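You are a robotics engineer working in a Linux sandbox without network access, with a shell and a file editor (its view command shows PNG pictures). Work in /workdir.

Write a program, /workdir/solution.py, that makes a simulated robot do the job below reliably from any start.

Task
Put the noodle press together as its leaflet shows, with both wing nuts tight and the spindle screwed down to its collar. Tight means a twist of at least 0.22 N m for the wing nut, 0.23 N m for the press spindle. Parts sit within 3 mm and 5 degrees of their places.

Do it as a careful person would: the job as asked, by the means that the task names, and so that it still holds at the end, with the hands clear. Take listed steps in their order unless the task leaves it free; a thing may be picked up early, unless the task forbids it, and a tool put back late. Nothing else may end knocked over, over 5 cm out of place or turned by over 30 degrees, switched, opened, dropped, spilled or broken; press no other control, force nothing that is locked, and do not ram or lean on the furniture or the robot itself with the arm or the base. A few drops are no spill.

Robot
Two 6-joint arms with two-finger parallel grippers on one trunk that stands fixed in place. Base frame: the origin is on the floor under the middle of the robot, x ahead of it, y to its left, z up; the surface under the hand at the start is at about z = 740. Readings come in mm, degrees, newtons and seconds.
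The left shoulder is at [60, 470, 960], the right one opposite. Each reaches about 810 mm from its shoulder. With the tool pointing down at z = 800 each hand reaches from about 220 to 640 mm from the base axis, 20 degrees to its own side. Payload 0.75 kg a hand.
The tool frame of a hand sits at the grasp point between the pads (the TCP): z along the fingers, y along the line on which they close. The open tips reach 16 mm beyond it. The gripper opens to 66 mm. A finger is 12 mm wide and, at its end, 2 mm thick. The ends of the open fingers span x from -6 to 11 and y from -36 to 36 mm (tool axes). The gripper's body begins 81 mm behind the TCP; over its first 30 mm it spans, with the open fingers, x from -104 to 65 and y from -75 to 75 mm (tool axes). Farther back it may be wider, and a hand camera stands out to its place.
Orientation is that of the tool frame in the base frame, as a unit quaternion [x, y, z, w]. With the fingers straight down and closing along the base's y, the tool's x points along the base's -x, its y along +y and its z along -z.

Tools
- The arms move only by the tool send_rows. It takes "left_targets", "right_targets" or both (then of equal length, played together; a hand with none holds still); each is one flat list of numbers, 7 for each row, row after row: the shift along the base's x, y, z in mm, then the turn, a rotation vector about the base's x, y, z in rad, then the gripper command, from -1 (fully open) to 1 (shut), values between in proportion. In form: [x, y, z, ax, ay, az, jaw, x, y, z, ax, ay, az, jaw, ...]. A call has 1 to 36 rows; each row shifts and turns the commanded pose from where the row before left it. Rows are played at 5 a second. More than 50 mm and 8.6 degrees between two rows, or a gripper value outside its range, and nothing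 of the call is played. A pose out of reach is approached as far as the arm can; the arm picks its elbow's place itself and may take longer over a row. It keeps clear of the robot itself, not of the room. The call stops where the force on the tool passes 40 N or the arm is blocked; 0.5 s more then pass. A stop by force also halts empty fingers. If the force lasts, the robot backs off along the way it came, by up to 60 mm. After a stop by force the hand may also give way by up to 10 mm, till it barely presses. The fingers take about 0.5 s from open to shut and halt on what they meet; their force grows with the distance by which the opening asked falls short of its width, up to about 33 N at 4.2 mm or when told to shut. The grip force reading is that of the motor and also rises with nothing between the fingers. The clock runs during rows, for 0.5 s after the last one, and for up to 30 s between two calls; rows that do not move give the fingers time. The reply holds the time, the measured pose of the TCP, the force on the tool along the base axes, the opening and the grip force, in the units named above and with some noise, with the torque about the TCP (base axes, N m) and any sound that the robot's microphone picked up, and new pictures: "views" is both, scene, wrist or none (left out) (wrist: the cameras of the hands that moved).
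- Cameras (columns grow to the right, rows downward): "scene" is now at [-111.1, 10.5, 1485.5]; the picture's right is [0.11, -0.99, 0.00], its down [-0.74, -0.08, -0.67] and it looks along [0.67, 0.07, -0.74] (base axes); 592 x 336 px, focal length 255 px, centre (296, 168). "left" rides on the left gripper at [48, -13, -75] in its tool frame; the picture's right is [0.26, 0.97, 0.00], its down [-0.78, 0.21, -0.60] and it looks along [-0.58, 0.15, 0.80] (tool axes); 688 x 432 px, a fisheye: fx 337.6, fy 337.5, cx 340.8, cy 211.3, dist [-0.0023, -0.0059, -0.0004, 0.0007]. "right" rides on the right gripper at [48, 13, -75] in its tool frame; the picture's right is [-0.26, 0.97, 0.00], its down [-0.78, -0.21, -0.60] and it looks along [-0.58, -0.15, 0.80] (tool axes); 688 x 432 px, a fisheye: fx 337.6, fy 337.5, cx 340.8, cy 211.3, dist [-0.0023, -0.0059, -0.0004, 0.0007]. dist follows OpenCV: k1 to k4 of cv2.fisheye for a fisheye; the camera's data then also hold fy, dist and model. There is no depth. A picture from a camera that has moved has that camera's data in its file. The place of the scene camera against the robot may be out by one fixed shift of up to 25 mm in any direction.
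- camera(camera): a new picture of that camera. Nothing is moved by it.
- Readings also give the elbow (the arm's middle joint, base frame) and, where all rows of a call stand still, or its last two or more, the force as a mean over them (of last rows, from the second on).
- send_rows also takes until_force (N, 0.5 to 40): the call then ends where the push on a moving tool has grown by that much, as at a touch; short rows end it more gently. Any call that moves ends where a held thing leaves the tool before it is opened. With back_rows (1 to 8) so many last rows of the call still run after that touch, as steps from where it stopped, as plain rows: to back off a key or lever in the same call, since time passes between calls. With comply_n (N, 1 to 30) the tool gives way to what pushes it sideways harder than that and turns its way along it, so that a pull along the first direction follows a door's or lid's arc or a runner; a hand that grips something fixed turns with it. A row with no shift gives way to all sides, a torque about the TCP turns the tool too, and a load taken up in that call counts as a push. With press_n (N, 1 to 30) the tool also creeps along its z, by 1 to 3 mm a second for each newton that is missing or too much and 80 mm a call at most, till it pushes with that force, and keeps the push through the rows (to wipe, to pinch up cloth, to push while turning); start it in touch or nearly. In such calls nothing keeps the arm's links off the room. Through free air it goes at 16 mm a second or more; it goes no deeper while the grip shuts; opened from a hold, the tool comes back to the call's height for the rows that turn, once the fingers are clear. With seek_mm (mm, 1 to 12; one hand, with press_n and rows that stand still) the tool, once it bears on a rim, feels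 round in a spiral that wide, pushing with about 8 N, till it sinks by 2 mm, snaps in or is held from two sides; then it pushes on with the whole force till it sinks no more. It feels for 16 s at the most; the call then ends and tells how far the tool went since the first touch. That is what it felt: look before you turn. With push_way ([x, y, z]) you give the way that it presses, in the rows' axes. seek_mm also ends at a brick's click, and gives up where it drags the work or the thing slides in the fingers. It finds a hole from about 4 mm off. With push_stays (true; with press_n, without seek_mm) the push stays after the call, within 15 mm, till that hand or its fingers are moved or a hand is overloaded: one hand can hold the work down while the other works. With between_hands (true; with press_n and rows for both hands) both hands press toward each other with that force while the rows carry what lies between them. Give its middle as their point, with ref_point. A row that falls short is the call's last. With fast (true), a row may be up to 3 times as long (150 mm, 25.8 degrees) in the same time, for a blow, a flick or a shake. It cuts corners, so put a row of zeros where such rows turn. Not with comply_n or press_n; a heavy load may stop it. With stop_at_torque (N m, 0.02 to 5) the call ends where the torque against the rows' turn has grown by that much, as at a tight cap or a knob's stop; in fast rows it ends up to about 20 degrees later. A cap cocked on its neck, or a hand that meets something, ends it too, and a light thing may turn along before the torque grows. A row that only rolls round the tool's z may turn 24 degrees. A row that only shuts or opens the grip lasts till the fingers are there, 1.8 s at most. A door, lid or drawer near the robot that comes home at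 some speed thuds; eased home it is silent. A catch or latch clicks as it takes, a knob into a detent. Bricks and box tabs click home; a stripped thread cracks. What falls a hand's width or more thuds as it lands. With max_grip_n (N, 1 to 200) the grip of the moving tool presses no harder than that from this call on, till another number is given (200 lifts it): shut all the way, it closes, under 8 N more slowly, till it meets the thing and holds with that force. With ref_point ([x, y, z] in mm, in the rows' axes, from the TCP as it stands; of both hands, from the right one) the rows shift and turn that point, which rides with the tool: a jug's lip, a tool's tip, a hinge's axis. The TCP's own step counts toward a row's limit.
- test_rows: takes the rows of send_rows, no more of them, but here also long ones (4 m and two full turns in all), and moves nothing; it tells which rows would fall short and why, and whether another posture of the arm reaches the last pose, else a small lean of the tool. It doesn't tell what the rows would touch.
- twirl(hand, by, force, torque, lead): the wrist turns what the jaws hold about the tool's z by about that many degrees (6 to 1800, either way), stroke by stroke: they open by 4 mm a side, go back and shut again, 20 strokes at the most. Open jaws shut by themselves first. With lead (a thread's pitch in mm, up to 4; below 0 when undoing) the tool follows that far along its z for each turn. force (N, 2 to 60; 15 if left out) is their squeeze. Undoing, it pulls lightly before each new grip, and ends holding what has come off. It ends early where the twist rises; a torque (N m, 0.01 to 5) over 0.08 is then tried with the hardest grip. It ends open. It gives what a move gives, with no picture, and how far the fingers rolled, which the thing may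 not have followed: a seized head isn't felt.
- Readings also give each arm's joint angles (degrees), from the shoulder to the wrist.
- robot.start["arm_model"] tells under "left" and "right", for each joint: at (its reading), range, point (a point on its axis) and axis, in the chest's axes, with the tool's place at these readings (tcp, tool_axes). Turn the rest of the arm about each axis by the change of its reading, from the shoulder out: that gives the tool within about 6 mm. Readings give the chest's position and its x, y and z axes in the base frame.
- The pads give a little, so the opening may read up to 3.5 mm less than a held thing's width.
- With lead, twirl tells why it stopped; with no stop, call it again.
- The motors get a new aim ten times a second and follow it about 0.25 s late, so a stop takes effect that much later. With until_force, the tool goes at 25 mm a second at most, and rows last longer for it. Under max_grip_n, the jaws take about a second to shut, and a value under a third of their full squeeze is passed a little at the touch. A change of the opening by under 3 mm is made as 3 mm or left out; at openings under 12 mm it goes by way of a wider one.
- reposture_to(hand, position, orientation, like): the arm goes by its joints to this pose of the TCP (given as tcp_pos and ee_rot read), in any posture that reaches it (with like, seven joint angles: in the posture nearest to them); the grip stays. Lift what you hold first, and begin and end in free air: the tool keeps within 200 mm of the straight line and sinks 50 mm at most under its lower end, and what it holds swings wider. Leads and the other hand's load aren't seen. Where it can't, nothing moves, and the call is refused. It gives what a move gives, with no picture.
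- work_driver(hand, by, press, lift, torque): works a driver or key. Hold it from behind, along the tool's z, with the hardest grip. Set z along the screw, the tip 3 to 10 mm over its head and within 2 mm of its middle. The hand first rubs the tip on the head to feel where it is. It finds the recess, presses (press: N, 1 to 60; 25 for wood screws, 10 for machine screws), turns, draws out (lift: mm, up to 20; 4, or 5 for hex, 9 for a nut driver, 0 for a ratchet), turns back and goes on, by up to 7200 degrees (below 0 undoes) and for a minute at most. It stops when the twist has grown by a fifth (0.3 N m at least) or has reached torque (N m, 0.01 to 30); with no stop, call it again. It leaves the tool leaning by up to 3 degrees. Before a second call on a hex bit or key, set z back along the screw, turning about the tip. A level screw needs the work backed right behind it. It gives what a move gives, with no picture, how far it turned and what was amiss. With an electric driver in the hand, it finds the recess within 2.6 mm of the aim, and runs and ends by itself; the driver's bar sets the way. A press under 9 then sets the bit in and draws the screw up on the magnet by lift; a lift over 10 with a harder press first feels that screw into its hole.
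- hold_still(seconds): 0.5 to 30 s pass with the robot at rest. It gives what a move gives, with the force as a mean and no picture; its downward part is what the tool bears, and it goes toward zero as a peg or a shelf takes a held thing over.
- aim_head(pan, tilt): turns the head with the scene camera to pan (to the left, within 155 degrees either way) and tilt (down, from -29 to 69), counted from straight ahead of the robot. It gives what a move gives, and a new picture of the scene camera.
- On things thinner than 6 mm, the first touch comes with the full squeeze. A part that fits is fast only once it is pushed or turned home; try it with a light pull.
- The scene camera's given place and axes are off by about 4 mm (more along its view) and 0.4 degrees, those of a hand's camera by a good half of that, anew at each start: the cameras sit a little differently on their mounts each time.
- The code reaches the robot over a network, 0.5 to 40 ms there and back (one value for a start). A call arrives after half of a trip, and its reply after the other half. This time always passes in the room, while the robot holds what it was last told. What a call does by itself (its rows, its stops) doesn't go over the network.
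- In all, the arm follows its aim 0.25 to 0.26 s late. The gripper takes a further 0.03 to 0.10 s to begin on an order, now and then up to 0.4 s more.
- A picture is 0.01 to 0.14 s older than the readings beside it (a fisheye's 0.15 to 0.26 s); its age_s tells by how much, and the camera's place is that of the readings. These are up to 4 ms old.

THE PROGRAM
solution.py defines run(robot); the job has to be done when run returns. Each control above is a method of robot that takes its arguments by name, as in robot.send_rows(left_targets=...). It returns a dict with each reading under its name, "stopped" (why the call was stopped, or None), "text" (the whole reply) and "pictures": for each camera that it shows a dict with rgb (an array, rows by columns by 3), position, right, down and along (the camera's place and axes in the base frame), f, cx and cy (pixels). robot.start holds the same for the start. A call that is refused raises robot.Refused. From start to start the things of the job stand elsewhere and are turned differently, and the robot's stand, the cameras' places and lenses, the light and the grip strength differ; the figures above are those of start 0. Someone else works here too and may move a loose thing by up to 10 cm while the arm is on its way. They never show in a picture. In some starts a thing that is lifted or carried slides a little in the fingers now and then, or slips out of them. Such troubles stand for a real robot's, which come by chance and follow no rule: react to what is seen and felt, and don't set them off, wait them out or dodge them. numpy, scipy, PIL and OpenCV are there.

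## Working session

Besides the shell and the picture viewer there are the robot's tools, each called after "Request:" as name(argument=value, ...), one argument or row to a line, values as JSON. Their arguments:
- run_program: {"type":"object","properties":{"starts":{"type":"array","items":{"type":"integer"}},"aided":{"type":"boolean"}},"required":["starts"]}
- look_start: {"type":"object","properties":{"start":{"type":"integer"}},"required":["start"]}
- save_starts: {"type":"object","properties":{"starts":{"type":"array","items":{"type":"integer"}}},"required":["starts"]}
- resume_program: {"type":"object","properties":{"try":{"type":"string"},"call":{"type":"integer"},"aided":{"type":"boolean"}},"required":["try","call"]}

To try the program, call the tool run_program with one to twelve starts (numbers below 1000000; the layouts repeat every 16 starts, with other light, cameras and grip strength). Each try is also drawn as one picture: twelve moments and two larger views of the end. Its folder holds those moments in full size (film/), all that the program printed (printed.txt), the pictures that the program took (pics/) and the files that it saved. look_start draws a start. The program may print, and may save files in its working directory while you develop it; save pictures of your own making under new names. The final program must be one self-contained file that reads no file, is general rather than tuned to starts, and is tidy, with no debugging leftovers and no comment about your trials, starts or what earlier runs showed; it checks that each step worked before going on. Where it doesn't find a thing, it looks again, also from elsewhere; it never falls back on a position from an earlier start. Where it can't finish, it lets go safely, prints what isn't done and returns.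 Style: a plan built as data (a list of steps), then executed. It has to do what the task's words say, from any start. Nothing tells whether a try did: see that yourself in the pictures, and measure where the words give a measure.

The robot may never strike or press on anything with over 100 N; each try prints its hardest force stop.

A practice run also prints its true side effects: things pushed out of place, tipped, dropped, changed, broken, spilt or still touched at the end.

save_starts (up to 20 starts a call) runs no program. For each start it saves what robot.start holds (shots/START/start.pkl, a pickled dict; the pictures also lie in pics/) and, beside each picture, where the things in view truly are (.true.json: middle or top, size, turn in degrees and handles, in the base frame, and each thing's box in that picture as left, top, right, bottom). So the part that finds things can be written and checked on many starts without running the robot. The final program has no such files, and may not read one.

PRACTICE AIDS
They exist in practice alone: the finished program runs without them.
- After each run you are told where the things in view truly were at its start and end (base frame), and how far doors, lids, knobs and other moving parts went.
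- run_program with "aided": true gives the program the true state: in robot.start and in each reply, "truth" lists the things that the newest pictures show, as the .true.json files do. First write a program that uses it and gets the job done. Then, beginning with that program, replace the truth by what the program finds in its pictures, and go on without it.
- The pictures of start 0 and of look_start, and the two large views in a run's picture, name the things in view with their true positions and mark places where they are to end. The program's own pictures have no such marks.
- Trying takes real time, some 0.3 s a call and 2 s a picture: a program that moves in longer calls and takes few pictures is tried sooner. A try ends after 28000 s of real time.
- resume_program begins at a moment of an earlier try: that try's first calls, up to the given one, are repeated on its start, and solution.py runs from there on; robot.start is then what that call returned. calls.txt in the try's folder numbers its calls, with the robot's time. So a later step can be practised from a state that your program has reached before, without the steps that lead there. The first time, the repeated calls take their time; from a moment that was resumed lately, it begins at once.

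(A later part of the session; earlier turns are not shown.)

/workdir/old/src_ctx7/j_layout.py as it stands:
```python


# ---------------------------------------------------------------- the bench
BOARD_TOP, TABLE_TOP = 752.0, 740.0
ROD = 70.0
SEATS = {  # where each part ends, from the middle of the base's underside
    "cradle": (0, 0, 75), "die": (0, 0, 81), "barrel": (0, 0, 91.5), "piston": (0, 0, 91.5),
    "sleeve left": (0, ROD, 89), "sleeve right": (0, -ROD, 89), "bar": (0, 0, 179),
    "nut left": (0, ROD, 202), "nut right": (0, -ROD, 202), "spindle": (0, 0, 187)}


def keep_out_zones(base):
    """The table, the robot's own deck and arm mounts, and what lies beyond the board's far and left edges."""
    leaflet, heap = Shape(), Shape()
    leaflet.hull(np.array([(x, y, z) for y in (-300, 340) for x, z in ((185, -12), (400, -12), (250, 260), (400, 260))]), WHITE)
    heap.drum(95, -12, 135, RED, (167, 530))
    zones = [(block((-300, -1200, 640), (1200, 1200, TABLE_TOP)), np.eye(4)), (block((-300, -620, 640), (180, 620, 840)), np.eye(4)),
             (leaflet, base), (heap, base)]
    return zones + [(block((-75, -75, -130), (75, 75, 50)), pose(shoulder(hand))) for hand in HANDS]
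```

```bash
cd /workdir && cat src/j_layout.py src/j_search.py src/k_look.py
```

```text
# ---------------------------------------------------------------- the bench
BOARD_TOP, TABLE_TOP = 752.0, 740.0
SEATS = {  # where each part ends, from the middle of the base's underside
    "cradle": (0, 0, 75), "die": (0, 0, 81), "barrel": (0, 0, 91.5), "piston": (0, 0, 91.5),
    "sleeve left": (0, ROD, 89), "sleeve right": (0, -ROD, 89), "bar": (0, 0, 179),
    "nut left": (0, ROD, 202), "nut right": (0, -ROD, 202), "spindle": (0, 0, 163)}
ON_STAND = {"sleeve left": (0, 58, 10), "sleeve right": (0, 8, 10), "spindle": (0, -50, 10)}
FLOORS = (  # what loose parts may lie on: a thing, the corners of a level patch in its frame, and that patch's height
    ("board", (-240, -500), (185, 540), TABLE_TOP), ("board", (-170, -370), (170, 370), BOARD_TOP),
    ("stand", (-35, -75), (35, 75), BOARD_TOP + 10), ("base", (-60, -105), (60, 105), BOARD_TOP + 18.4))
OVERLOOKS = (  # two sets of points on the board, over which the hands see all of the bench
    ((0, 400, 0), (0, 210, 0), (-90, 20, 0), (-20, -330, 0), (70, -110, 0)),
    ((70, 430, 0), (-110, 330, 0), (90, 110, 0), (-120, -170, 0), (50, -400, 0)))


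def seat_of(rig, name):
    return rig.where("base") @ pose(SEATS[name])


def floor_of(rig, near=None, reach=0):
    """A function that gives the height of what a part may lie on at some points, or nan where it isn't looked for."""
    patches = [(inv(rig.where(name)), *patch) for name, *patch in FLOORS if name in rig.belief.anchors]

    def floor(points):
        heights = np.full(len(points), np.nan)
        for frame, low, high, height in patches:
            local = apply(frame, points)[:, :2]
            heights[np.all((local > low) & (local < high), 1)] = height
        return heights if near is None else np.where(np.linalg.norm((points - near)[:, :2], axis=1) < reach, heights, np.nan)

    return floor


def keep_out_zones(board):
    """The table, the robot's own deck and arm mounts, and what lies beyond the board's far and left edges."""
    leaflet = Shape().hull(np.array([(x, y, z) for y in (-300, 340) for x, z in ((185, -12), (400, -12), (250, 260), (400, 260))]), WHITE)
    heap = Shape().drum(95, -12, 135, RED, (167, 530))
    zones = [(block((-300, -1200, 640), (1200, 1200, TABLE_TOP)), np.eye(4)), (block((-300, -620, 640), (180, 620, 840)), np.eye(4)),
             (leaflet, board), (heap, board)]
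    return zones + [(block((-75, -75, -130), (75, 75, 50)), pose(shoulder(hand))) for hand in HANDS]


# ------------------------------------------------------------ finding things
def yawed(turns, step, period=360):
    return [rot(Z, yaw) @ R for R in turns for yaw in np.arange(0, period, step)]


UPRIGHT, ON_SIDE, OVER = np.eye(3), rot(X, 90), rot(X, 180)
LIES = {  # the ways in which each kind of thing may lie
    "base": yawed([UPRIGHT], 10, 180), "stand": yawed([UPRIGHT], 10),
    "cradle": yawed([UPRIGHT], 10, 180), "bar": yawed([UPRIGHT, rot(Y, 90)], 10, 180),
    "die": [UPRIGHT, OVER] + yawed([rot(X, 22)], 45),
    "barrel": [UPRIGHT] + yawed([ON_SIDE], 15, 180), "piston": [UPRIGHT] + yawed([ON_SIDE], 15, 180),
    "sleeve": [UPRIGHT] + yawed([ON_SIDE], 12, 180), "spindle": yawed([rot(Y, 93)], 15) + yawed([UPRIGHT, OVER], 20, 180),
    "nut": yawed([UPRIGHT], 20, 180) + yawed([ON_SIDE @ rot(Z, roll) for roll in (-15, 15)], 20)}


def resting(shape, R, point):
    """The pose of a shape, turned by R, whose middle is over a point and whose underside is level with it."""
    return pose(point - R @ shape.centre + Z * (R[2] @ shape.centre - (shape.corners @ R[2]).min()), R)


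def merit(fit):
    return fit.support - 0.3 * fit.expected


def sightings(view, shape, turns, floor, others, count):
    """The likeliest poses of a shape in a view, with their blur in mm. floor(points) is the height of what it may lie on there."""
    eye, colour = view.pose[:3, 3], shape.solids[0][3]
    scale = view.focal[0] / (1.2 * (eye[2] - BOARD_TOP))
    blur = min((2, 4, 8), key=lambda b: abs(np.log(20 * b / (shape.radius * scale))))
    tile = min(30 * blur, 72)
    pixels = np.stack(np.meshgrid(*(np.arange(tile / 2, size + tile / 4, tile) for size in view.size)), -1).reshape(-1, 2)
    steps = np.linspace(-tile / 2, tile / 2, 1 + int(tile / 1.4 / blur))
    grid = np.stack(np.meshgrid(steps, steps), -1).reshape(-1, 2)
    found = []
    for pixel in pixels:
        rays = view.rays(np.vstack([pixel, pixel + grid]))
        if rays[:, 2].max() > -0.25:
            continue
        places = eye + rays * (BOARD_TOP + shape.centre[2] / 2 - eye[2]) / rays[:, 2:]
        heights = floor(places[1:])
        usable = np.isfinite(heights) & view.inside(pixel + grid)
        if colour in (RED, YELLOW):
            usable &= sample(view.patches(colour, 3 * blur), (pixel + grid)[None])[0] > 0.1
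        if not usable.any():
            continue
        middle = np.r_[places[1:][usable, :2].mean(0), heights[usable].max()]
        moves = np.c_[places[1:, :2], heights][usable] - middle
        for R in turns:
            T = resting(shape, R, middle)
            edges = Edges(view, [(shape, T)], others, 1.5 * blur)
            if len(edges) > 8:
                shifts = np.tensordot(moves, edges.motion(pose(middle))[..., :3], (1, 2))
                score = (edges.coarse_scores(shifts, blur) - 0.2 * edges.weight.sum()) * blur
                found.append((score.max(), shifted(T, moves[score.argmax()])))
    chosen = []
    for _, T in sorted(found, key=lambda f: -f[0])[:20 * count]:
        near = [np.linalg.norm(apply(T, shape.centre) - apply(C, shape.centre)) < 0.5 * shape.radius for C in chosen]
        if sum(near) < 2 and len(chosen) < count:
            chosen.append(T)
    return [(T, blur / scale) for T in chosen]


def fit_near(views, shape, T, spread, others, tries=2):
    return Fit(views, [(shape, T)], pose(apply(T, shape.centre)), spread, others).search(tries)


def hunt(views, name, floor, others, count=4, askew=0.1):
    """Fits of a thing that lies somewhere in the views, best first. With askew = 1 it may be propped up on something."""
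    shape, fits = shape_of(name), []
    for view in views:
        for T, blur in sightings(view, shape, LIES[kind_of(name)], floor, others, count):
            spread = spread_of((blur + 3 * askew, blur + 3 * askew, 6 * askew), np.array([0, 0, 4]) + askew * min(12, 400 / shape.radius))
            fit = fit_near([view], shape, T, spread, others)
            if fit.share > 0.25 and all(body.distance(apply(inv(P) @ fit.pose, [shape.centre]))[0] > 0 for body, P in others):
                fits.append(fit_near(views, shape, fit.pose, spread, others))
    return sorted(fits, key=merit, reverse=True)


def grounded(shape, T, supports):
    """A fitted pose, levelled if it nearly is, and let down (or up) onto what is just under it."""
    for axis in T[:3, :3].T:
        if np.hypot(*axis[:2]) * shape.radius < 2.5:
            T = about(apply(T, shape.centre), align(axis, np.sign(axis[2]) * Z)) @ T
            break
    points = apply(T, shape.samples[shape.samples[:, 7] == 0, :3] if shape.solids[0][0] == "drum" else shape.corners)
    for rise in np.arange(-6, 8, 0.25):
        if min(body.distance(apply(inv(P), points + rise * Z)).min() for body, P in supports) > 0:
            return shifted(T, rise * Z) if rise > -6 else T
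    return T


def seat_mark(views, T):
    """How plainly the views show the round, bluish steel seat on top of a piston at T. Below 0, that end is seen to be bare."""
    circle, marks = spins(24)[:, :3, 0], []
    centres = np.array([[(x, y, 58)] for x in range(-4, 5) for y in range(-4, 5)])
    for view in views:
        to_eye = view.pose[:3, 3] - apply(T, 58 * Z)
        if unit(to_eye) @ T[:3, 2] > 0.45 and np.linalg.norm(to_eye) < 280 and view.inside(view.project(apply(T, 58 * Z)), 20):
            inner, outer = (sample(view.rgb, view.project(apply(T, centres + radius * circle))) for radius in (6, 9.5))
            step = np.median(np.log((outer + 5) / (inner + 5)), 1)
            mark = np.max(step[:, 0] - step[:, 2] + 0.3 * np.abs(step.mean(1))) - 0.028
            marks.append(max(mark, 0) if np.median(outer.min(-1)) > 243 else mark)  # glare may hide it
    return max(marks, default=0.0)


# ------------------------------------------------------- looking with a hand
def rest_posture(hand):
    return np.radians([-10 if hand == "left" else 10, -25, 115, 0, 80, 0])


def park(rig, hand):
    if np.linalg.norm((rig.arms[hand].q - rest_posture(hand)) * LEVERS) > 60:
        rig.travel(hand, rest_posture(hand))


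def call_nearer_hand(rig, point):
    """The hand that is nearer to a point; the other one gets out of the way."""
    hand = min(HANDS, key=lambda hand: np.linalg.norm(point - shoulder(hand)))
    park(rig, other(hand))
    return hand


def go(rig, hand, tool, onward=(), speed=40.0):
    """Takes a hand to a pose. First the other arm makes way, if it is near that pose or the onward ones."""
    postures = rig.belief.joints(hand, np.array([tool, *onward]))
    if rig.clearance(hand, bodies=rig.arm_bodies(other(hand)))(postures).min() < ROOMY:
        park(rig, other(hand))
    try:
        rig.travel(hand, postures[0], speed)
    except Blocked:
        park(rig, other(hand))
        rig.travel(hand, postures[0], speed)


def vantage(rig, hand, point, elevation, distance, across=None, but=(), reach=15, avoid=()):
    """A posture in which a hand's camera has a free view of all within reach of a point, and of as much of the base as it can.

    If it can be, the view is across a given direction. The hand keeps clear of the bodies to avoid.
    """
    arm = rig.arms[hand]
    grid = np.meshgrid(np.arange(0, 360, 20), np.minimum(elevation + np.array([-10, 0, 12, 25]), 88),
                       distance * np.array([1, 1.25, 1.6, 2.1]), [18, 36, 54], np.arange(0, 360, 30))
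    azimuth, up, far, aim, roll = (g.ravel() for g in grid)
    R = Rotation.from_euler("ZYZ", np.c_[azimuth, -90 - up, roll], degrees=True).as_matrix()
    eyes = point - far[:, None] * R[:, :, 2]
    tools = np.tile(np.eye(4), (len(R), 1, 1))
    tools[:, :3, :3] = R @ turns(1, np.radians(aim))
    tools[:, :3, 3] = eyes - tools[:, :3, :3] @ arm.mounts[0][:3, 3]
    q = rig.belief.joints(hand, tools)
    cost = strain(q) + 2 * np.log(far / distance) + ((up - elevation) / 25) ** 2 + np.linalg.norm((q - arm.q) * LEVERS, axis=1) / 1500
    if across is not None:
        cost += 2.5 * (unit(R[:, :2, 2]) @ unit(across[:2])) ** 2
    order = np.argsort(cost)[:min(2000, np.isfinite(cost).sum())]
    order = order[rig.clearance(hand, FULL_OPENING, rig.obstacles(hand) + list(avoid))(q[order]) > ROOMY - 1]
    if not len(order):
        raise Setback("there is no place to look from")
    for shape, T in rig.arm_bodies(other(hand)) + rig.keep_out + rig.bodies(["base", "board", *but]):
        for offset in 8 * spins(4)[:, :3, 0]:
            depth = shape.cast(apply(inv(T), point + offset), unit(eyes[order] - point) @ T[:3, :3], 2.0)[0]
            cost[order] += 0.6 * (depth < far[order])
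    ring = spins(8)[:, :3, 0]
    around = point + np.vstack([reach * ring, 0.5 * reach * ring[::2], 15 * Z, -15 * Z])
    marks = apply(rig.where("base"), [(x, y, 18) for x in (-60, 60) for y in (-105, 0, 105)] + [(0, y, z) for y in (-ROD, ROD) for z in (70, 200)])
    shown = arm.sees(np.einsum("nkj,nji->nki", np.vstack([around, marks]) - tools[order, None, :3, 3], tools[order, :3, :3]))
    cost[order] -= 0.25 * shown[:, :len(around)].sum(1) + 0.12 * shown[:, len(around):].sum(1)
    return q[order[cost[order].argmin()]]


def look_from(rig, hand, posture, *names):
    rig.arms[hand].opening = FULL_OPENING
    rig.travel(hand, posture)
    return rig.look(hand, *names)


def views_of(rig, name, point, elevation, distance, avoid=()):
    """Views of a place where a part may be, each from across the one before."""
    hand, across = call_nearer_hand(rig, point), None
    while True:
        view = look_from(rig, hand, vantage(rig, hand, point, elevation, distance, across, [name], shape_of(name).radius, avoid), "board")
        across = point - view.pose[:3, 3]
        yield view


def overlook(rig, points):
    """Views from high over some points, and the scene camera's."""
    views = []
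    for point in points:
        hand = call_nearer_hand(rig, point)
        views.append(look_from(rig, hand, vantage(rig, hand, point, 78, 320, reach=140), "board"))
    park(rig, hand)
    return views + [rig.look("scene", "board")]


# -------------------------------------------------------- finding the parts
def look_at_base(rig, hand):
    """Corrects the belief about an arm and the base by each other."""
    point = apply(rig.where("base"), 40 * Z)
    park(rig, other(hand))
    for elevation in (60, 40, 80):
        view = look_from(rig, hand, vantage(rig, hand, point, elevation, 330, reach=120), "board")
        if view.found["base"]:
            return view
    raise Setback("the %s hand doesn't see the base" % hand)


def find_press(rig):
    """Finds the base, which stands in the middle of the board, and calibrates all cameras on it."""
    rig.keep_out = [(block((180, -600, 640), (1200, 600, BOARD_TOP + 205)), np.eye(4))]
    for hand in HANDS:
        park(rig, hand)
    for pan in (0, 25, -25):
        view = rig.picture("scene", rig.call("aim_head", pan=pan, tilt=48))
        fits = hunt([view], "base", lambda p: np.where(np.all(np.abs(p[:, :2] - (480, 0)) < (270, 450), 1), BOARD_TOP, np.nan), [])
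        if fits and fits[0].share > 0.42:
            break
    else:
        raise Setback("the base of the press doesn't show")
    middle = pose((*fits[0].pose[:2, 3], BOARD_TOP), rot(Z, wrap(yaw_of(fits[0].pose[:3, 0]), 180)))
    rig.belief.put("board", None, middle, spread_of((25, 25, 0), (0, 0, 1.5)))
    rig.belief.put("base", "board", np.eye(4), spread_of((1, 1, 0), (0, 0, 0.2)))
    rig.see(view, "base")
    rig.keep_out = keep_out_zones(rig.where("board"))
    for hand in HANDS:
        rig.gauge(look_at_base(rig, hand))
    rig.belief.fix("board")
    rig.keep_out = keep_out_zones(rig.where("board"))


def lay(rig, name, T):
    """A loose thing was seen at T."""
    rig.belief.put(name, None, grounded(shape_of(name), T, rig.keep_out[:1] + rig.bodies([name])), spread_of((1, 1, 0.5), (0.5, 0.5, 1)))


def examine(rig, name, point):
    """Looks closely at a place, from two sides. True if the part lies there; the belief then has it."""
    shape = shape_of(name)
    near = Shape().drum(130, TABLE_TOP, point[2] + min(shape.radius, 45), BLACK, point[:2]), np.eye(4)  # it may have been moved
    views = list(islice(views_of(rig, name, point, 60, 120 + 1.4 * shape.radius, [near]), 2))
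    others, loose = rig.bodies([name, "board"]), spread_of(3, min(8, 250 / shape.radius))
    fits = [fit_near(views, shape, rig.where(name), loose, others)] if name in rig.belief.anchors else []
    if not fits or fits[0].share < 0.55:
        fits += hunt(views, name, floor_of(rig, point, 80), others, askew=1)
    fits = [fit for fit in fits if is_sure(name, fit)]
    if fits:
        lay(rig, name, max(fits, key=merit).pose)
        if name == "piston":
            tell_ends_apart(rig, views)
    return bool(fits)


def tell_ends_apart(rig, views):
    """Finds out which end of the piston has the seat. If it lies, a hand looks at both."""
    flips, axis = (np.eye(4), about(29 * Z, OVER)), rig.where("piston")[:3, 2]
    for side in (1, -1) if abs(axis[2]) < 0.5 else ():
        point = rig.middle("piston") + 42 * side * axis
        hand = call_nearer_hand(rig, point)
        views.append(look_from(rig, hand, vantage(rig, hand, point, 35, 130, np.cross(axis, Z)), "board"))
        rig.belief.loosen("piston", "pose", spread_of(2, 2))
        rig.see(views[-1], "piston")
    lay(rig, "piston", max((rig.where("piston") @ flip for flip in flips), key=lambda T: seat_mark(views, T)))


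def is_sure(name, fit):
    """Whether a fit is the part itself. The more telling its colour, the fewer of its edges have to show."""
    telling = shape_of(name).solids[0][3] not in (GREY, WHITE)
    return fit.support > 20 and fit.share > (0.27 if telling else 0.38) and fit.fill() > max(0.45, 1.65 - 2.5 * fit.share - 0.3 * telling)


def locate(rig, name, views=None):
    """Finds a loose part: where it was, or else at the likeliest places in ever wider looks."""
    if name in rig.belief.anchors:
        if examine(rig, name, rig.middle(name)):
            return
        rig.lose(name)
    rounds = [apply(rig.where("board"), points) for points in OVERLOOKS]
    if name in rig.last_seen:
        rounds.insert(0, [np.r_[rig.last_seen[name][:2], BOARD_TOP] + side * Y for side in (50, -50)])
    tried = []
    for points in rounds:
        fits = hunt(views or overlook(rig, points), name, floor_of(rig), rig.bodies(["board"]), askew=0.5)
        views, most = None, len(tried) + 2
        for point in (apply(fit.pose, shape_of(name).centre) for fit in fits):
            if len(tried) < most and all(np.linalg.norm(point - earlier) > 30 for earlier in tried):
                tried.append(point)
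                if examine(rig, name, point):
                    return
    raise Setback("the %s is nowhere to be seen" % name)


def survey(rig):
    """Finds all parts."""
    views, unsure = overlook(rig, apply(rig.where("board"), OVERLOOKS[0])), []
    for name in ("stand", "bar", "cradle", "die", "barrel", "piston", "nut left", "nut right"):
        rig.belief.anchors.pop(name, None)
        fits = hunt(views, name, floor_of(rig), rig.bodies(["board"]), askew=0.3)
        if fits and is_sure(name, fits[0]):
            lay(rig, name, fits[0].pose)
        elif name == "stand":
            locate(rig, name, views)
        else:
            unsure.append(name)
        if name == "stand":
            for part, place in ON_STAND.items():
                rig.belief.put(part, None, rig.where(name) @ pose(place, rot(Z, 90)), spread_of((2, 2, 0.5), (0.5, 0.5, 5)))
    for name in unsure:
        locate(rig, name, views)
    nuts = sorted((rig.where(name) for name in ("nut left", "nut right")), key=lambda T: -T[1, 3])
    for name, T in zip(("nut left", "nut right"), nuts):
        rig.belief.put(name, None, T, spread_of(1, 1))
```

```bash
cd /workdir && cat src/l_wrench.py src/m_plan.py exp/harness.py exp/full.py
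```

```text
# ------------------------------------------------------------------- screwing
class Wrench:
    """Screws a wing nut or the spindle down: the two fingers are the pins of a wrench, which the tool's roll turns.

    That also works with the tool leaning, as it must at the far end of the arm's reach.
    """
    # grip: the height on the part, once it is down, at which the pins bear; depth: how far their tips reach past it;
    # pins: their opening; clear, back: the opening and the retreat that free them for the way back;
    # wings: the part's axis that they push on; pitch and travel: of the thread; step: degrees for each row
    KINDS = {"nut": dict(grip=12.5, depth=2.5, pins=26, clear=34, back=30, wings=0, pitch=1.25, travel=7, step=7.2),
             "spindle": dict(grip=75, depth=19, pins=42, clear=42, back=50, wings=1, pitch=1.5, travel=6, step=4)}
    END, SWEEP, LIMIT = 125, 250, 170  # rolls: where a stroke ends, how long it is, and how far the wrist may go
    TIGHT = 0.38  # N m over the twist that it runs with; some of it is lost between fingers and wings

    def __init__(self, rig, name):
        self.rig, self.name = rig, name
        self.__dict__.update(self.KINDS[kind_of(name)])
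        self.running = []  # the twist at the end of each free stroke
        cost, self.hand, self.lean = min(self.stances(), key=lambda stance: stance[0])
        if not np.isfinite(cost):
            raise Setback("the %s is out of reach" % name)
        self.arm = rig.arms[self.hand]

    def point(self):
        return apply(seat_of(self.rig, self.name), (self.grip - self.travel) * Z)

    def postures(self, hand, lean, back, rolls):
        q = self.rig.belief.joints(hand, pose(self.point(), lean) @ pose((self.depth - 16.3 - back) * Z))
        return np.array([np.r_[q[:5], np.radians(roll)] for roll in rolls])

    def stances(self):
        """(cost, hand, the tool's lean) for all ways to stand over the part."""
        rig, rolls = self.rig, np.linspace(-self.END, self.END, 11)
        bodies = rig.keep_out + rig.bodies([self.name])
        for hand in HANDS:
            out = unit((self.point() - shoulder(hand)) * [1, 1, 0])
            for tilt in range(0, 40, 2):
                lean = rot(np.cross(out, Z), tilt) @ np.c_[-out, np.cross(Z, out), -Z]
                q = np.vstack([self.postures(hand, lean, back, rolls) for back in (0, self.back + 15)])
                room = hand_clearance(*rig.belief.links(hand, q), self.clear, bodies).min()
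                yield strain(q).max() + (tilt / 15) ** 2 + np.exp(-max(room, -3) / 3), hand, lean

    def posture(self, roll, back=0.0):
        return self.postures(self.hand, self.lean, back, [roll])[0]

    def tool(self, roll, back=0.0):
        return self.rig.belief.tool(self.hand, self.posture(roll, back))

    def rolled(self):
        return np.degrees(self.arm.aim[5])

    def twist(self):
        return -np.array(self.rig.reply[self.hand + "_wrist_torque"]) @ self.rig.tool(self.hand)[:3, 2]

    def roll(self, to, step, **options):
        rolls = np.linspace(self.rolled(), to, 1 + max(1, int(np.ceil(abs(to - self.rolled()) / step))))[1:]
        return self.rig.play(self.hand, [np.r_[self.arm.aim[:5], np.radians(roll)] for roll in rolls], touching=True, **options)

    def across(self):
        """The roll at which the fingers stand on either side of the part's wings."""
        wings = self.rig.where(self.name)[:3, self.wings]
        return min(range(-165, 15, 5), key=lambda roll: abs(self.tool(roll)[:3, 1] @ wings))

    def approach(self):
        rig, hand = self.rig, self.hand
        self.arm.opening = FULL_OPENING
        go(rig, hand, self.tool(self.across(), self.back + 15), [self.tool(roll) for roll in np.linspace(-self.END, self.END, 7)])
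        rig.anchor(hand)
        rig.belief.loosen(self.name, "pose", spread_of((0.3, 0.3, 0.5), (0.3, 0.3, 10)))
        rig.look(hand, self.name)
        self.arm.opening = self.clear
        rig.settle(hand, self.tool(self.across(), self.back), 1.5, 3, -self.lean[:, 2])

    def engage(self):
        """Brings the pins down between the wings. True if they got there."""
        rig, arm = self.rig, self.arm
        if not rig.glide(self.hand, self.tool(self.rolled()), 12.0, touching=True):
            return False
        arm.side, arm.opening = np.zeros(6), self.pins
        if not rig.play(self.hand, [], still=2):
            return False
        return arm.width < self.pins + 4 and np.linalg.norm(difference(rig.tool(self.hand), self.tool(self.rolled()))[:3]) < 9

    def release(self):
        """Takes the pins off the wings, and up."""
        self.roll(self.rolled() - 24, 12)
        self.arm.opening = self.clear
        self.rig.glide(self.hand, self.tool(self.rolled(), self.back), 14.0, touching=True)

    def tighten(self):
        """Turns on in small steps from where the twist began to rise. True if the part became tight."""
        free = np.clip(np.median(self.running or [0.15]), 0.08, 0.22)
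        self.arm.aim = self.posture(self.rolled())
        for count in range(50):
            self.roll(self.rolled() + 1.3, 2)
            if self.twist() > free + self.TIGHT:
                return True
            if self.rolled() > self.LIMIT or count > 6 and self.twist() < free + 0.08:
                break
        return False

    def run(self):
        """True if the part became tight; False if the pins lost it on the way."""
        self.approach()
        tight = False
        for _ in range(int(2 * self.travel / self.pitch) + 6):
            engaged = self.engage()
            runs = engaged and self.roll(self.END, self.step, stop_at_torque=0.16)
            if runs:
                self.running.append(self.twist())
            elif engaged:
                tight = self.tighten()
            self.release()
            if not runs:
                break
            self.roll(self.END - self.SWEEP, 22)
            self.arm.bias[:5] += 0.3 * (self.arm.aim - self.arm.q)[:5]
        self.rig.glide(self.hand, self.tool(self.rolled(), self.back + 15), 12.0)
        jolted(self.rig)
        return tight


def screw(rig, name):
    """Puts a nut or the spindle on its thread, screws it tight, and sees that it is all the way down."""
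    fit(rig, name)
    wrench = Wrench(rig, name)
    for _ in range(5):
        if wrench.run():
            break
        fit(rig, name)
    else:
        raise Setback("the %s didn't become tight" % name)
    offset = seen_in_seat(rig, name)
    if offset is None or offset[2, 3] > 2.5 - wrench.travel:
        raise Setback("the %s is tight, but not down" % name)


# -------------------------------------------------------------------- the job
PLAN = [
    ("find the press", find_press),
    ("find the parts", survey),
    ("fetch parts that will be hard to reach", fetch_early),
    ("slide the cradle plate down the rods", fit, "cradle"),
    ("set the die in the cradle, cup up", fit, "die"),
    ("stand the barrel in the die", fit, "barrel"),
    ("drop the piston into the barrel, seat up", fit, "piston"),
    ("put the first sleeve on its rod", fit, "sleeve left"),
    ("put the second sleeve on its rod", fit, "sleeve right"),
    ("lay the cross bar on the sleeves", fit, "bar"),
    ("screw the first wing nut tight", screw, "nut left"),
    ("screw the second wing nut tight", screw, "nut right"),
    ("screw the spindle down to its collar", screw, "spindle"),
]
TRIES = 6


def stand_clear(rig):
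    """Puts down what the hands hold, and parks them."""
    for hand, arm in rig.arms.items():
        if rig.clearance(hand)(arm.q[None])[0] < 5:
            if not arm.held and arm.opening < 1:
                rig.fingers(hand, 25)
            rise_by(rig, hand, 40)
    for hand, arm in rig.arms.items():
        if arm.held:
            park(rig, other(hand))
            put_away(rig, hand)
    for hand in HANDS:
        park(rig, hand)


def recover(rig):
    """Starts afresh after a setback, with empty hands and a new look at the press."""
    stand_clear(rig)
    if "base" in rig.belief.anchors:
        jolted(rig, 6)
        look_at_base(rig, call_nearer_hand(rig, rig.middle("base")))


def perform(rig, task, action, *arguments):
    """True if a step was done, at the first try or at a later one."""
    for attempt in range(TRIES):
        try:
            if attempt:
                recover(rig)
            action(rig, *arguments)
            return True
        except (Setback, rig.robot.Refused) as setback:
            print("Setback at '%s': %s." % (task, setback))
    return False


def run(robot):
    rig = Rig(robot)
    to_do = list(PLAN)
    while to_do and perform(rig, *to_do[0]):
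        print("Done: %s." % to_do.pop(0)[0])
    for task, *_ in to_do:
        print("NOT done: %s." % task)
    if not perform(rig, "stand clear", stand_clear):
        print("NOT done: stand clear.")


# ---- development harness
import pickle, time, os, traceback
_print=print
def print(*a,**k):
    with open('log.txt','a') as f: _print(*a,file=f)
def say(*a): print(*a); _print(*a)
np.set_printoptions(precision=2, suppress=True, linewidth=200)
NAMES={'press base':'base','noodle press board':'board','drying stand':'stand','press spindle':'spindle','spacer sleeve':'sleeve','cradle plate':'cradle','cross bar':'bar','noodle die':'die','press barrel':'barrel','piston':'piston','wing nut':'nut'}
def truth_things(things):
    out={}; multi={'sleeve':[],'nut':[]}
    for t in things:
        n=NAMES.get(t['name'])
        if not n: continue
        yaw=t['yaw']+90*(n in('base','board','stand','cradle','bar','spindle')); h=t['size'][2]
        T=pose(t['centre'],rot(Z,yaw)@rot(X,t['tilt']))@pose((0,0,-h/2 if n!='board' else 6))
        if t['tilt']==0 and n!='board': T[2,3]=t['foot_top_z'][0]
        if n in multi: multi[n].append(T)
        else: out[n]=(KIT[n],T)
    for n,L in multi.items():
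        for side,T in zip(('left','right'),sorted(L,key=lambda T:-T[1,3])): out[n+' '+side]=(KIT[n],T)
    return out
DEV=dict(n=0,log=[])
_call=Rig.call
def call(self,name,**a):
    r=_call(self,name,**a); DEV['n']+=1
    if r.get('truth'): DEV['truth']=r['truth']
    DEV['log'].append((DEV['n'],name,a,{k:(v if k!='pictures' else {c:{x:y for x,y in p.items() if x!='rgb'} for c,p in v.items()}) for k,v in r.items()}))
    if r['stopped'] or 'out of reach' in r['text']: print(' #%d'%DEV['n'],name,'STOPPED',r['stopped'],[l for l in r['text'].split('\n') if 'reach' in l])
    snd=[l for l in r['text'].split('\n') if 'sound' in l or 'heard' in l]
    if snd: print(' #%d'%DEV['n'],snd)
    return r
Rig.call=call
def overlay(rig,view,tag=''):
    im=cv2.resize(np.clip(view.rgb,0,255).astype('uint8')[...,::-1],None,fx=2,fy=2,interpolation=cv2.INTER_CUBIC)
    e=Edges(view,rig.bodies())
    if len(e):
        off,q=e.match(1.5)
        for p,o,qq in zip(e.uv,off,q): cv2.circle(im,tuple(int(x) for x in np.rint((p+0.5)*2-0.5)),1,(0,255,0) if qq*np.exp(-o*o/2)>0.3 else (255,0,255),-1)
    cv2.imwrite('ov%03d%s.jpg'%(DEV['n'],tag),im if view.owner=='scene' else im[::-1,::-1],[1,88])
def fs(f): return 'none' if f is None else '%.2f/%.0f z%.1f'%(f.share,f.support,np.linalg.norm(f.z))
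def ps(T,ref=None):
    if ref is not None: T=inv(ref)@T
    return '%s %s'%(T[:3,3].round(1),np.degrees(rotvec(T)).round(1))
def truth_of(rig,name):
    return [(t['centre'],t['yaw'],t['tilt']) for t in DEV.get('truth',[]) if NAMES.get(t['name'])==kind_of(name)]
_look=Rig.look
def look(self,camera,*names):
    v=_look(self,camera,*names); DEV['n']+=camera=='scene'; keep(self,v); s=' #%d look %s'%(DEV['n'],camera)
    for n,f in v.tried.items():
        s+=' | %s %s%s'%(n,fs(f),'' if v.found[n] else ' NO')
        if n not in('base','board'): s+=' '+near_truth(self,n)
    print(s); overlay(self,v); return v
Rig.look=look
def world(rig):
    """shift from belief world to true world"""
    b=[t for t in DEV.get('truth',[]) if t['name']=='noodle press board']
    if b: DEV['board']=np.array(b[0]['centre'],float)+6*Z
    return pose(DEV['board'])@inv(rig.where('board')) if 'board' in DEV else np.eye(4)
def near_truth(rig,n):
    if n not in rig.belief.anchors: return 'lost'
    T=world(rig)@rig.where(n); c=apply(T,shape_of(n).centre); L=sorted(truth_of(rig,n),key=lambda t:np.linalg.norm(c-t[0]))
    return 'at%s t%.0f'%(c.round().astype(int),angle_between(T[:3,2],Z))+(' err%s y%.0f t%.0f'%((c-L[0][0]).round(1),L[0][1],L[0][2]) if L else '')
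_settle=Rig.settle
def settle(self,hand,goal,within=1.2,tries=5,back=Z):
    errs=[]
    for _ in range(tries+1):
        d=difference(goal,self.tool(hand)); errs.append('%.1f|%.0f'%(np.linalg.norm(d[:3]-(d[:3]@back)*back),-d[:3]@back))
        if _==tries: ok=False; break
        ok=_settle(self,hand,goal,within,1,back)
        if ok: break
    print('    settle',' '.join(errs)); return ok
Rig.settle=settle
def checkpoint(rig,tag,**extra):
    st={k:v for k,v in rig.__dict__.items() if k not in('robot','reply','keep_out','arms','belief')}
    pickle.dump(dict(st=st,arms={h:a.__dict__ for h,a in rig.arms.items()} if 0 else {h:{k:v for k,v in a.__dict__.items() if k!='lens'} for h,a in rig.arms.items()},lens={h:a.lens.__dict__ for h,a in rig.arms.items()},belief=rig.belief.__dict__,n=DEV['n'],board=DEV.get('board'),extra=extra),open('cp_%s.pkl'%tag,'wb'))
    print('CHECKPOINT',tag,'call',DEV['n'],'clock',rig.reply['clock'])
def restore(robot,path):
    c=pickle.load(open('/workdir/runs/'+path,'rb')); now=robot.start; robot.start=pickle.load(open('/workdir/shots/0/start.pkl','rb')); rig=Rig(robot); robot.start=rig.reply=now; rig.__dict__.update(c['st'])
    for h,d in c['arms'].items(): rig.arms[h].__dict__.update(d); rig.arms[h].lens.__dict__.update(c['lens'][h])
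    for h,a in rig.arms.items():
        q=read_joints(h,robot.start)
        if np.abs(q-a.q).max()>0.02: a.q=a.aim=q; say('RESYNCED',h)
    rig.belief.__dict__.update(c['belief']); DEV['n']=c['n']; rig.keep_out=keep_out_zones(rig.where('board'))
    if c.get('board') is not None: DEV['board']=c['board']
    return rig,c['extra']
def tell(p):
    G=p.grasp['tool']; a,b=p.start@G,p.end@G; pt=apply(G,PAD)
    return '%s %s %.1f%s pt%s w%.0f take %.0f/%.0f put %.0f/%.0f'%(p.name,p.hand[0],p.cost,' fall%.0f'%p.fall if p.fall is not None else ' VIA%s'%p.end[:3,3].round().astype(int),pt.round().astype(int),p.grasp['width'],angle_between(a[:3,2],-Z),yaw_of(-a[:3,2]),angle_between(b[:3,2],-Z),yaw_of(-b[:3,2]))
def trace(cls,name,after):
    f=getattr(cls,name) if cls else globals()[name]
    def g(*a,**k):
        t=time.process_time(); r=f(*a,**k); t=time.process_time()-t; print('   ',name,after(r,*a,**k),'(%.0fs)'%t if t>3 else ''); return r
    setattr(cls,name,g) if cls else globals().__setitem__(name,g)
trace(Fitting,'enter',lambda r,s,feeling:'%s feel=%s off %s'%(r,feeling,ps(s.offset())))
trace(Fitting,'lower',lambda r,s:ps(s.offset()))
trace(Fitting,'line_up',lambda r,s:'%s doubt %.2f'%(ps(s.offset()),s.doubt()[0]))
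trace(Rig,'gauge',lambda r,s,v:fs(r))
trace(None,'plan_carry',lambda r,*a:'PLAN '+tell(r))
trace(None,'take',lambda r,rig,p:'width %.1f grip off %s'%(rig.arms[p.hand].width,ps(rig.grip(p.hand)@p.grasp['tool'])))
trace(None,'hunt',lambda r,v,n,*a,**k:n+' '+' '.join('%.0f/%.2f%s'%(merit(f),f.share,f.pose[:3,3].round().astype(int)) for f in r[:1]+r[-1:]))
trace(None,'lay',lambda r,rig,n,T:n+' '+near_truth(rig,n)+' dz%.1f'%(rig.where(n)[2,3]-T[2,3]))
trace(None,'examine',lambda r,rig,n,p:'%s %s'%(n,r))
trace(None,'seen_in_seat',lambda r,rig,n:'%s %s %s'%(n,None if r is None else ps(r),near_truth(rig,n)))
trace(None,'easiest',lambda r,rig,n,b:'%s %.1f'%(n,r))
def wstate(W):
    rig,h=W.rig,W.hand; arm=W.arm
    return 'roll %.1f tq %.2f w%.0f tool %s F%s'%(np.degrees(arm.q[5]),W.twist(),arm.width,(rig.tool(h)[:3,3]-W.tool(np.degrees(arm.q[5]))[:3,3]).round(1),np.round(rig.reply[h+'_contact_force']))
trace(Wrench,'approach',lambda r,W:'%s tilt %.0f %s'%(W.hand,angle_between(W.lean[:,2],-Z),wstate(W)))
trace(Wrench,'engage',lambda r,W:'%s %s'%(r,wstate(W)))
_roll=Wrench.roll
def roll(W,to,step,**o):
    r=_roll(W,to,step,**o)
    if o or step<3: print('      roll',r,wstate(W))
    return r
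Wrench.roll=roll
SHOTS=[]
def keep(rig,view):
    raw=dict(view.raw,rgb=cv2.imencode('.png',np.asarray(view.raw['rgb']))[1]) if 0 else {k:v for k,v in view.raw.items() if k!='rgb'}
    SHOTS.append(dict(n=DEV['n'],owner=view.owner,picture=raw,pose=view.pose,truth=DEV.get('truth'),world=world(rig),arms={h:(rig.belief.links(h,a.q),a.width) for h,a in rig.arms.items()},things={n:rig.where(n) for n in rig.belief.anchors}))
_vinit=View.__init__
def vinit(self,picture): _vinit(self,picture); self.raw=picture
View.__init__=vinit
def tr(rig):
    h=[h for h in HANDS if rig.arms[h].held]
    return '%s F%s'%(ps(rig.where(rig.arms[h[0]].held),rig.where('base')),np.round(rig.reply[h[0]+'_contact_force'])) if h else ''
_lower=Fitting.lower
def lower(self):
    g,s=Rig.glide,Rig.stir
    def glide(r,h,goal,*a,**k):
        z=(inv(r.where('base'))@goal@r.grip(h))[2,3]; x=g(r,h,goal,*a,**k); print('      glide to %.0f'%z,tr(r)); return x
    def stir(r,h,*a,**k):
        s(r,h,*a,**k); print('      stir',a,tr(r))
    Rig.glide,Rig.stir=glide,stir
    try: return _lower(self)
    finally: Rig.glide,Rig.stir=g,s
Fitting.lower=lower
def steps(rig,first=0,last=len(PLAN),skip=()):
    line=[]
    for k in range(first,last):
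        if k in skip: continue
        task,action,*a=PLAN[k]; action=globals()[action.__name__] if action.__name__ in globals() else action
        c0,t0=rig.reply['clock'],time.time(); DEV['fails']=0
        def act(rig,*a):
            try: action(rig,*a)
            except Setback as e: DEV['fails']+=1; say(' [%d #%d %s]'%(k,DEV['n'],e)); raise
        print('=== STEP',k,task); ok=perform(rig,task,act,*a)
        line.append('%d:%.0f'%(k,rig.reply['clock']-c0)); print('=== END',k,ok,'%.0f s sim %.0f real'%(rig.reply['clock']-c0,time.time()-t0))
        pickle.dump(SHOTS,open('shots.pkl','wb'))
        if not ok: say('FAILED at step',k); break
        checkpoint(rig,'%02d'%(k+1))
    say('sim s by step',' '.join(line)); perform(rig,'clear',stand_clear)
def run(robot):
    t=time.time()
    try: main(robot)
    except Exception: print(traceback.format_exc()); say(traceback.format_exc()[-350:])
    pickle.dump(SHOTS,open('shots.pkl','wb')); pickle.dump(DEV['log'],open('log.pkl','wb')); say('real %.0f s, cpu %.0f, calls %d'%(time.time()-t,time.process_time(),DEV['n']))
def main(robot): steps(Rig(robot))
```

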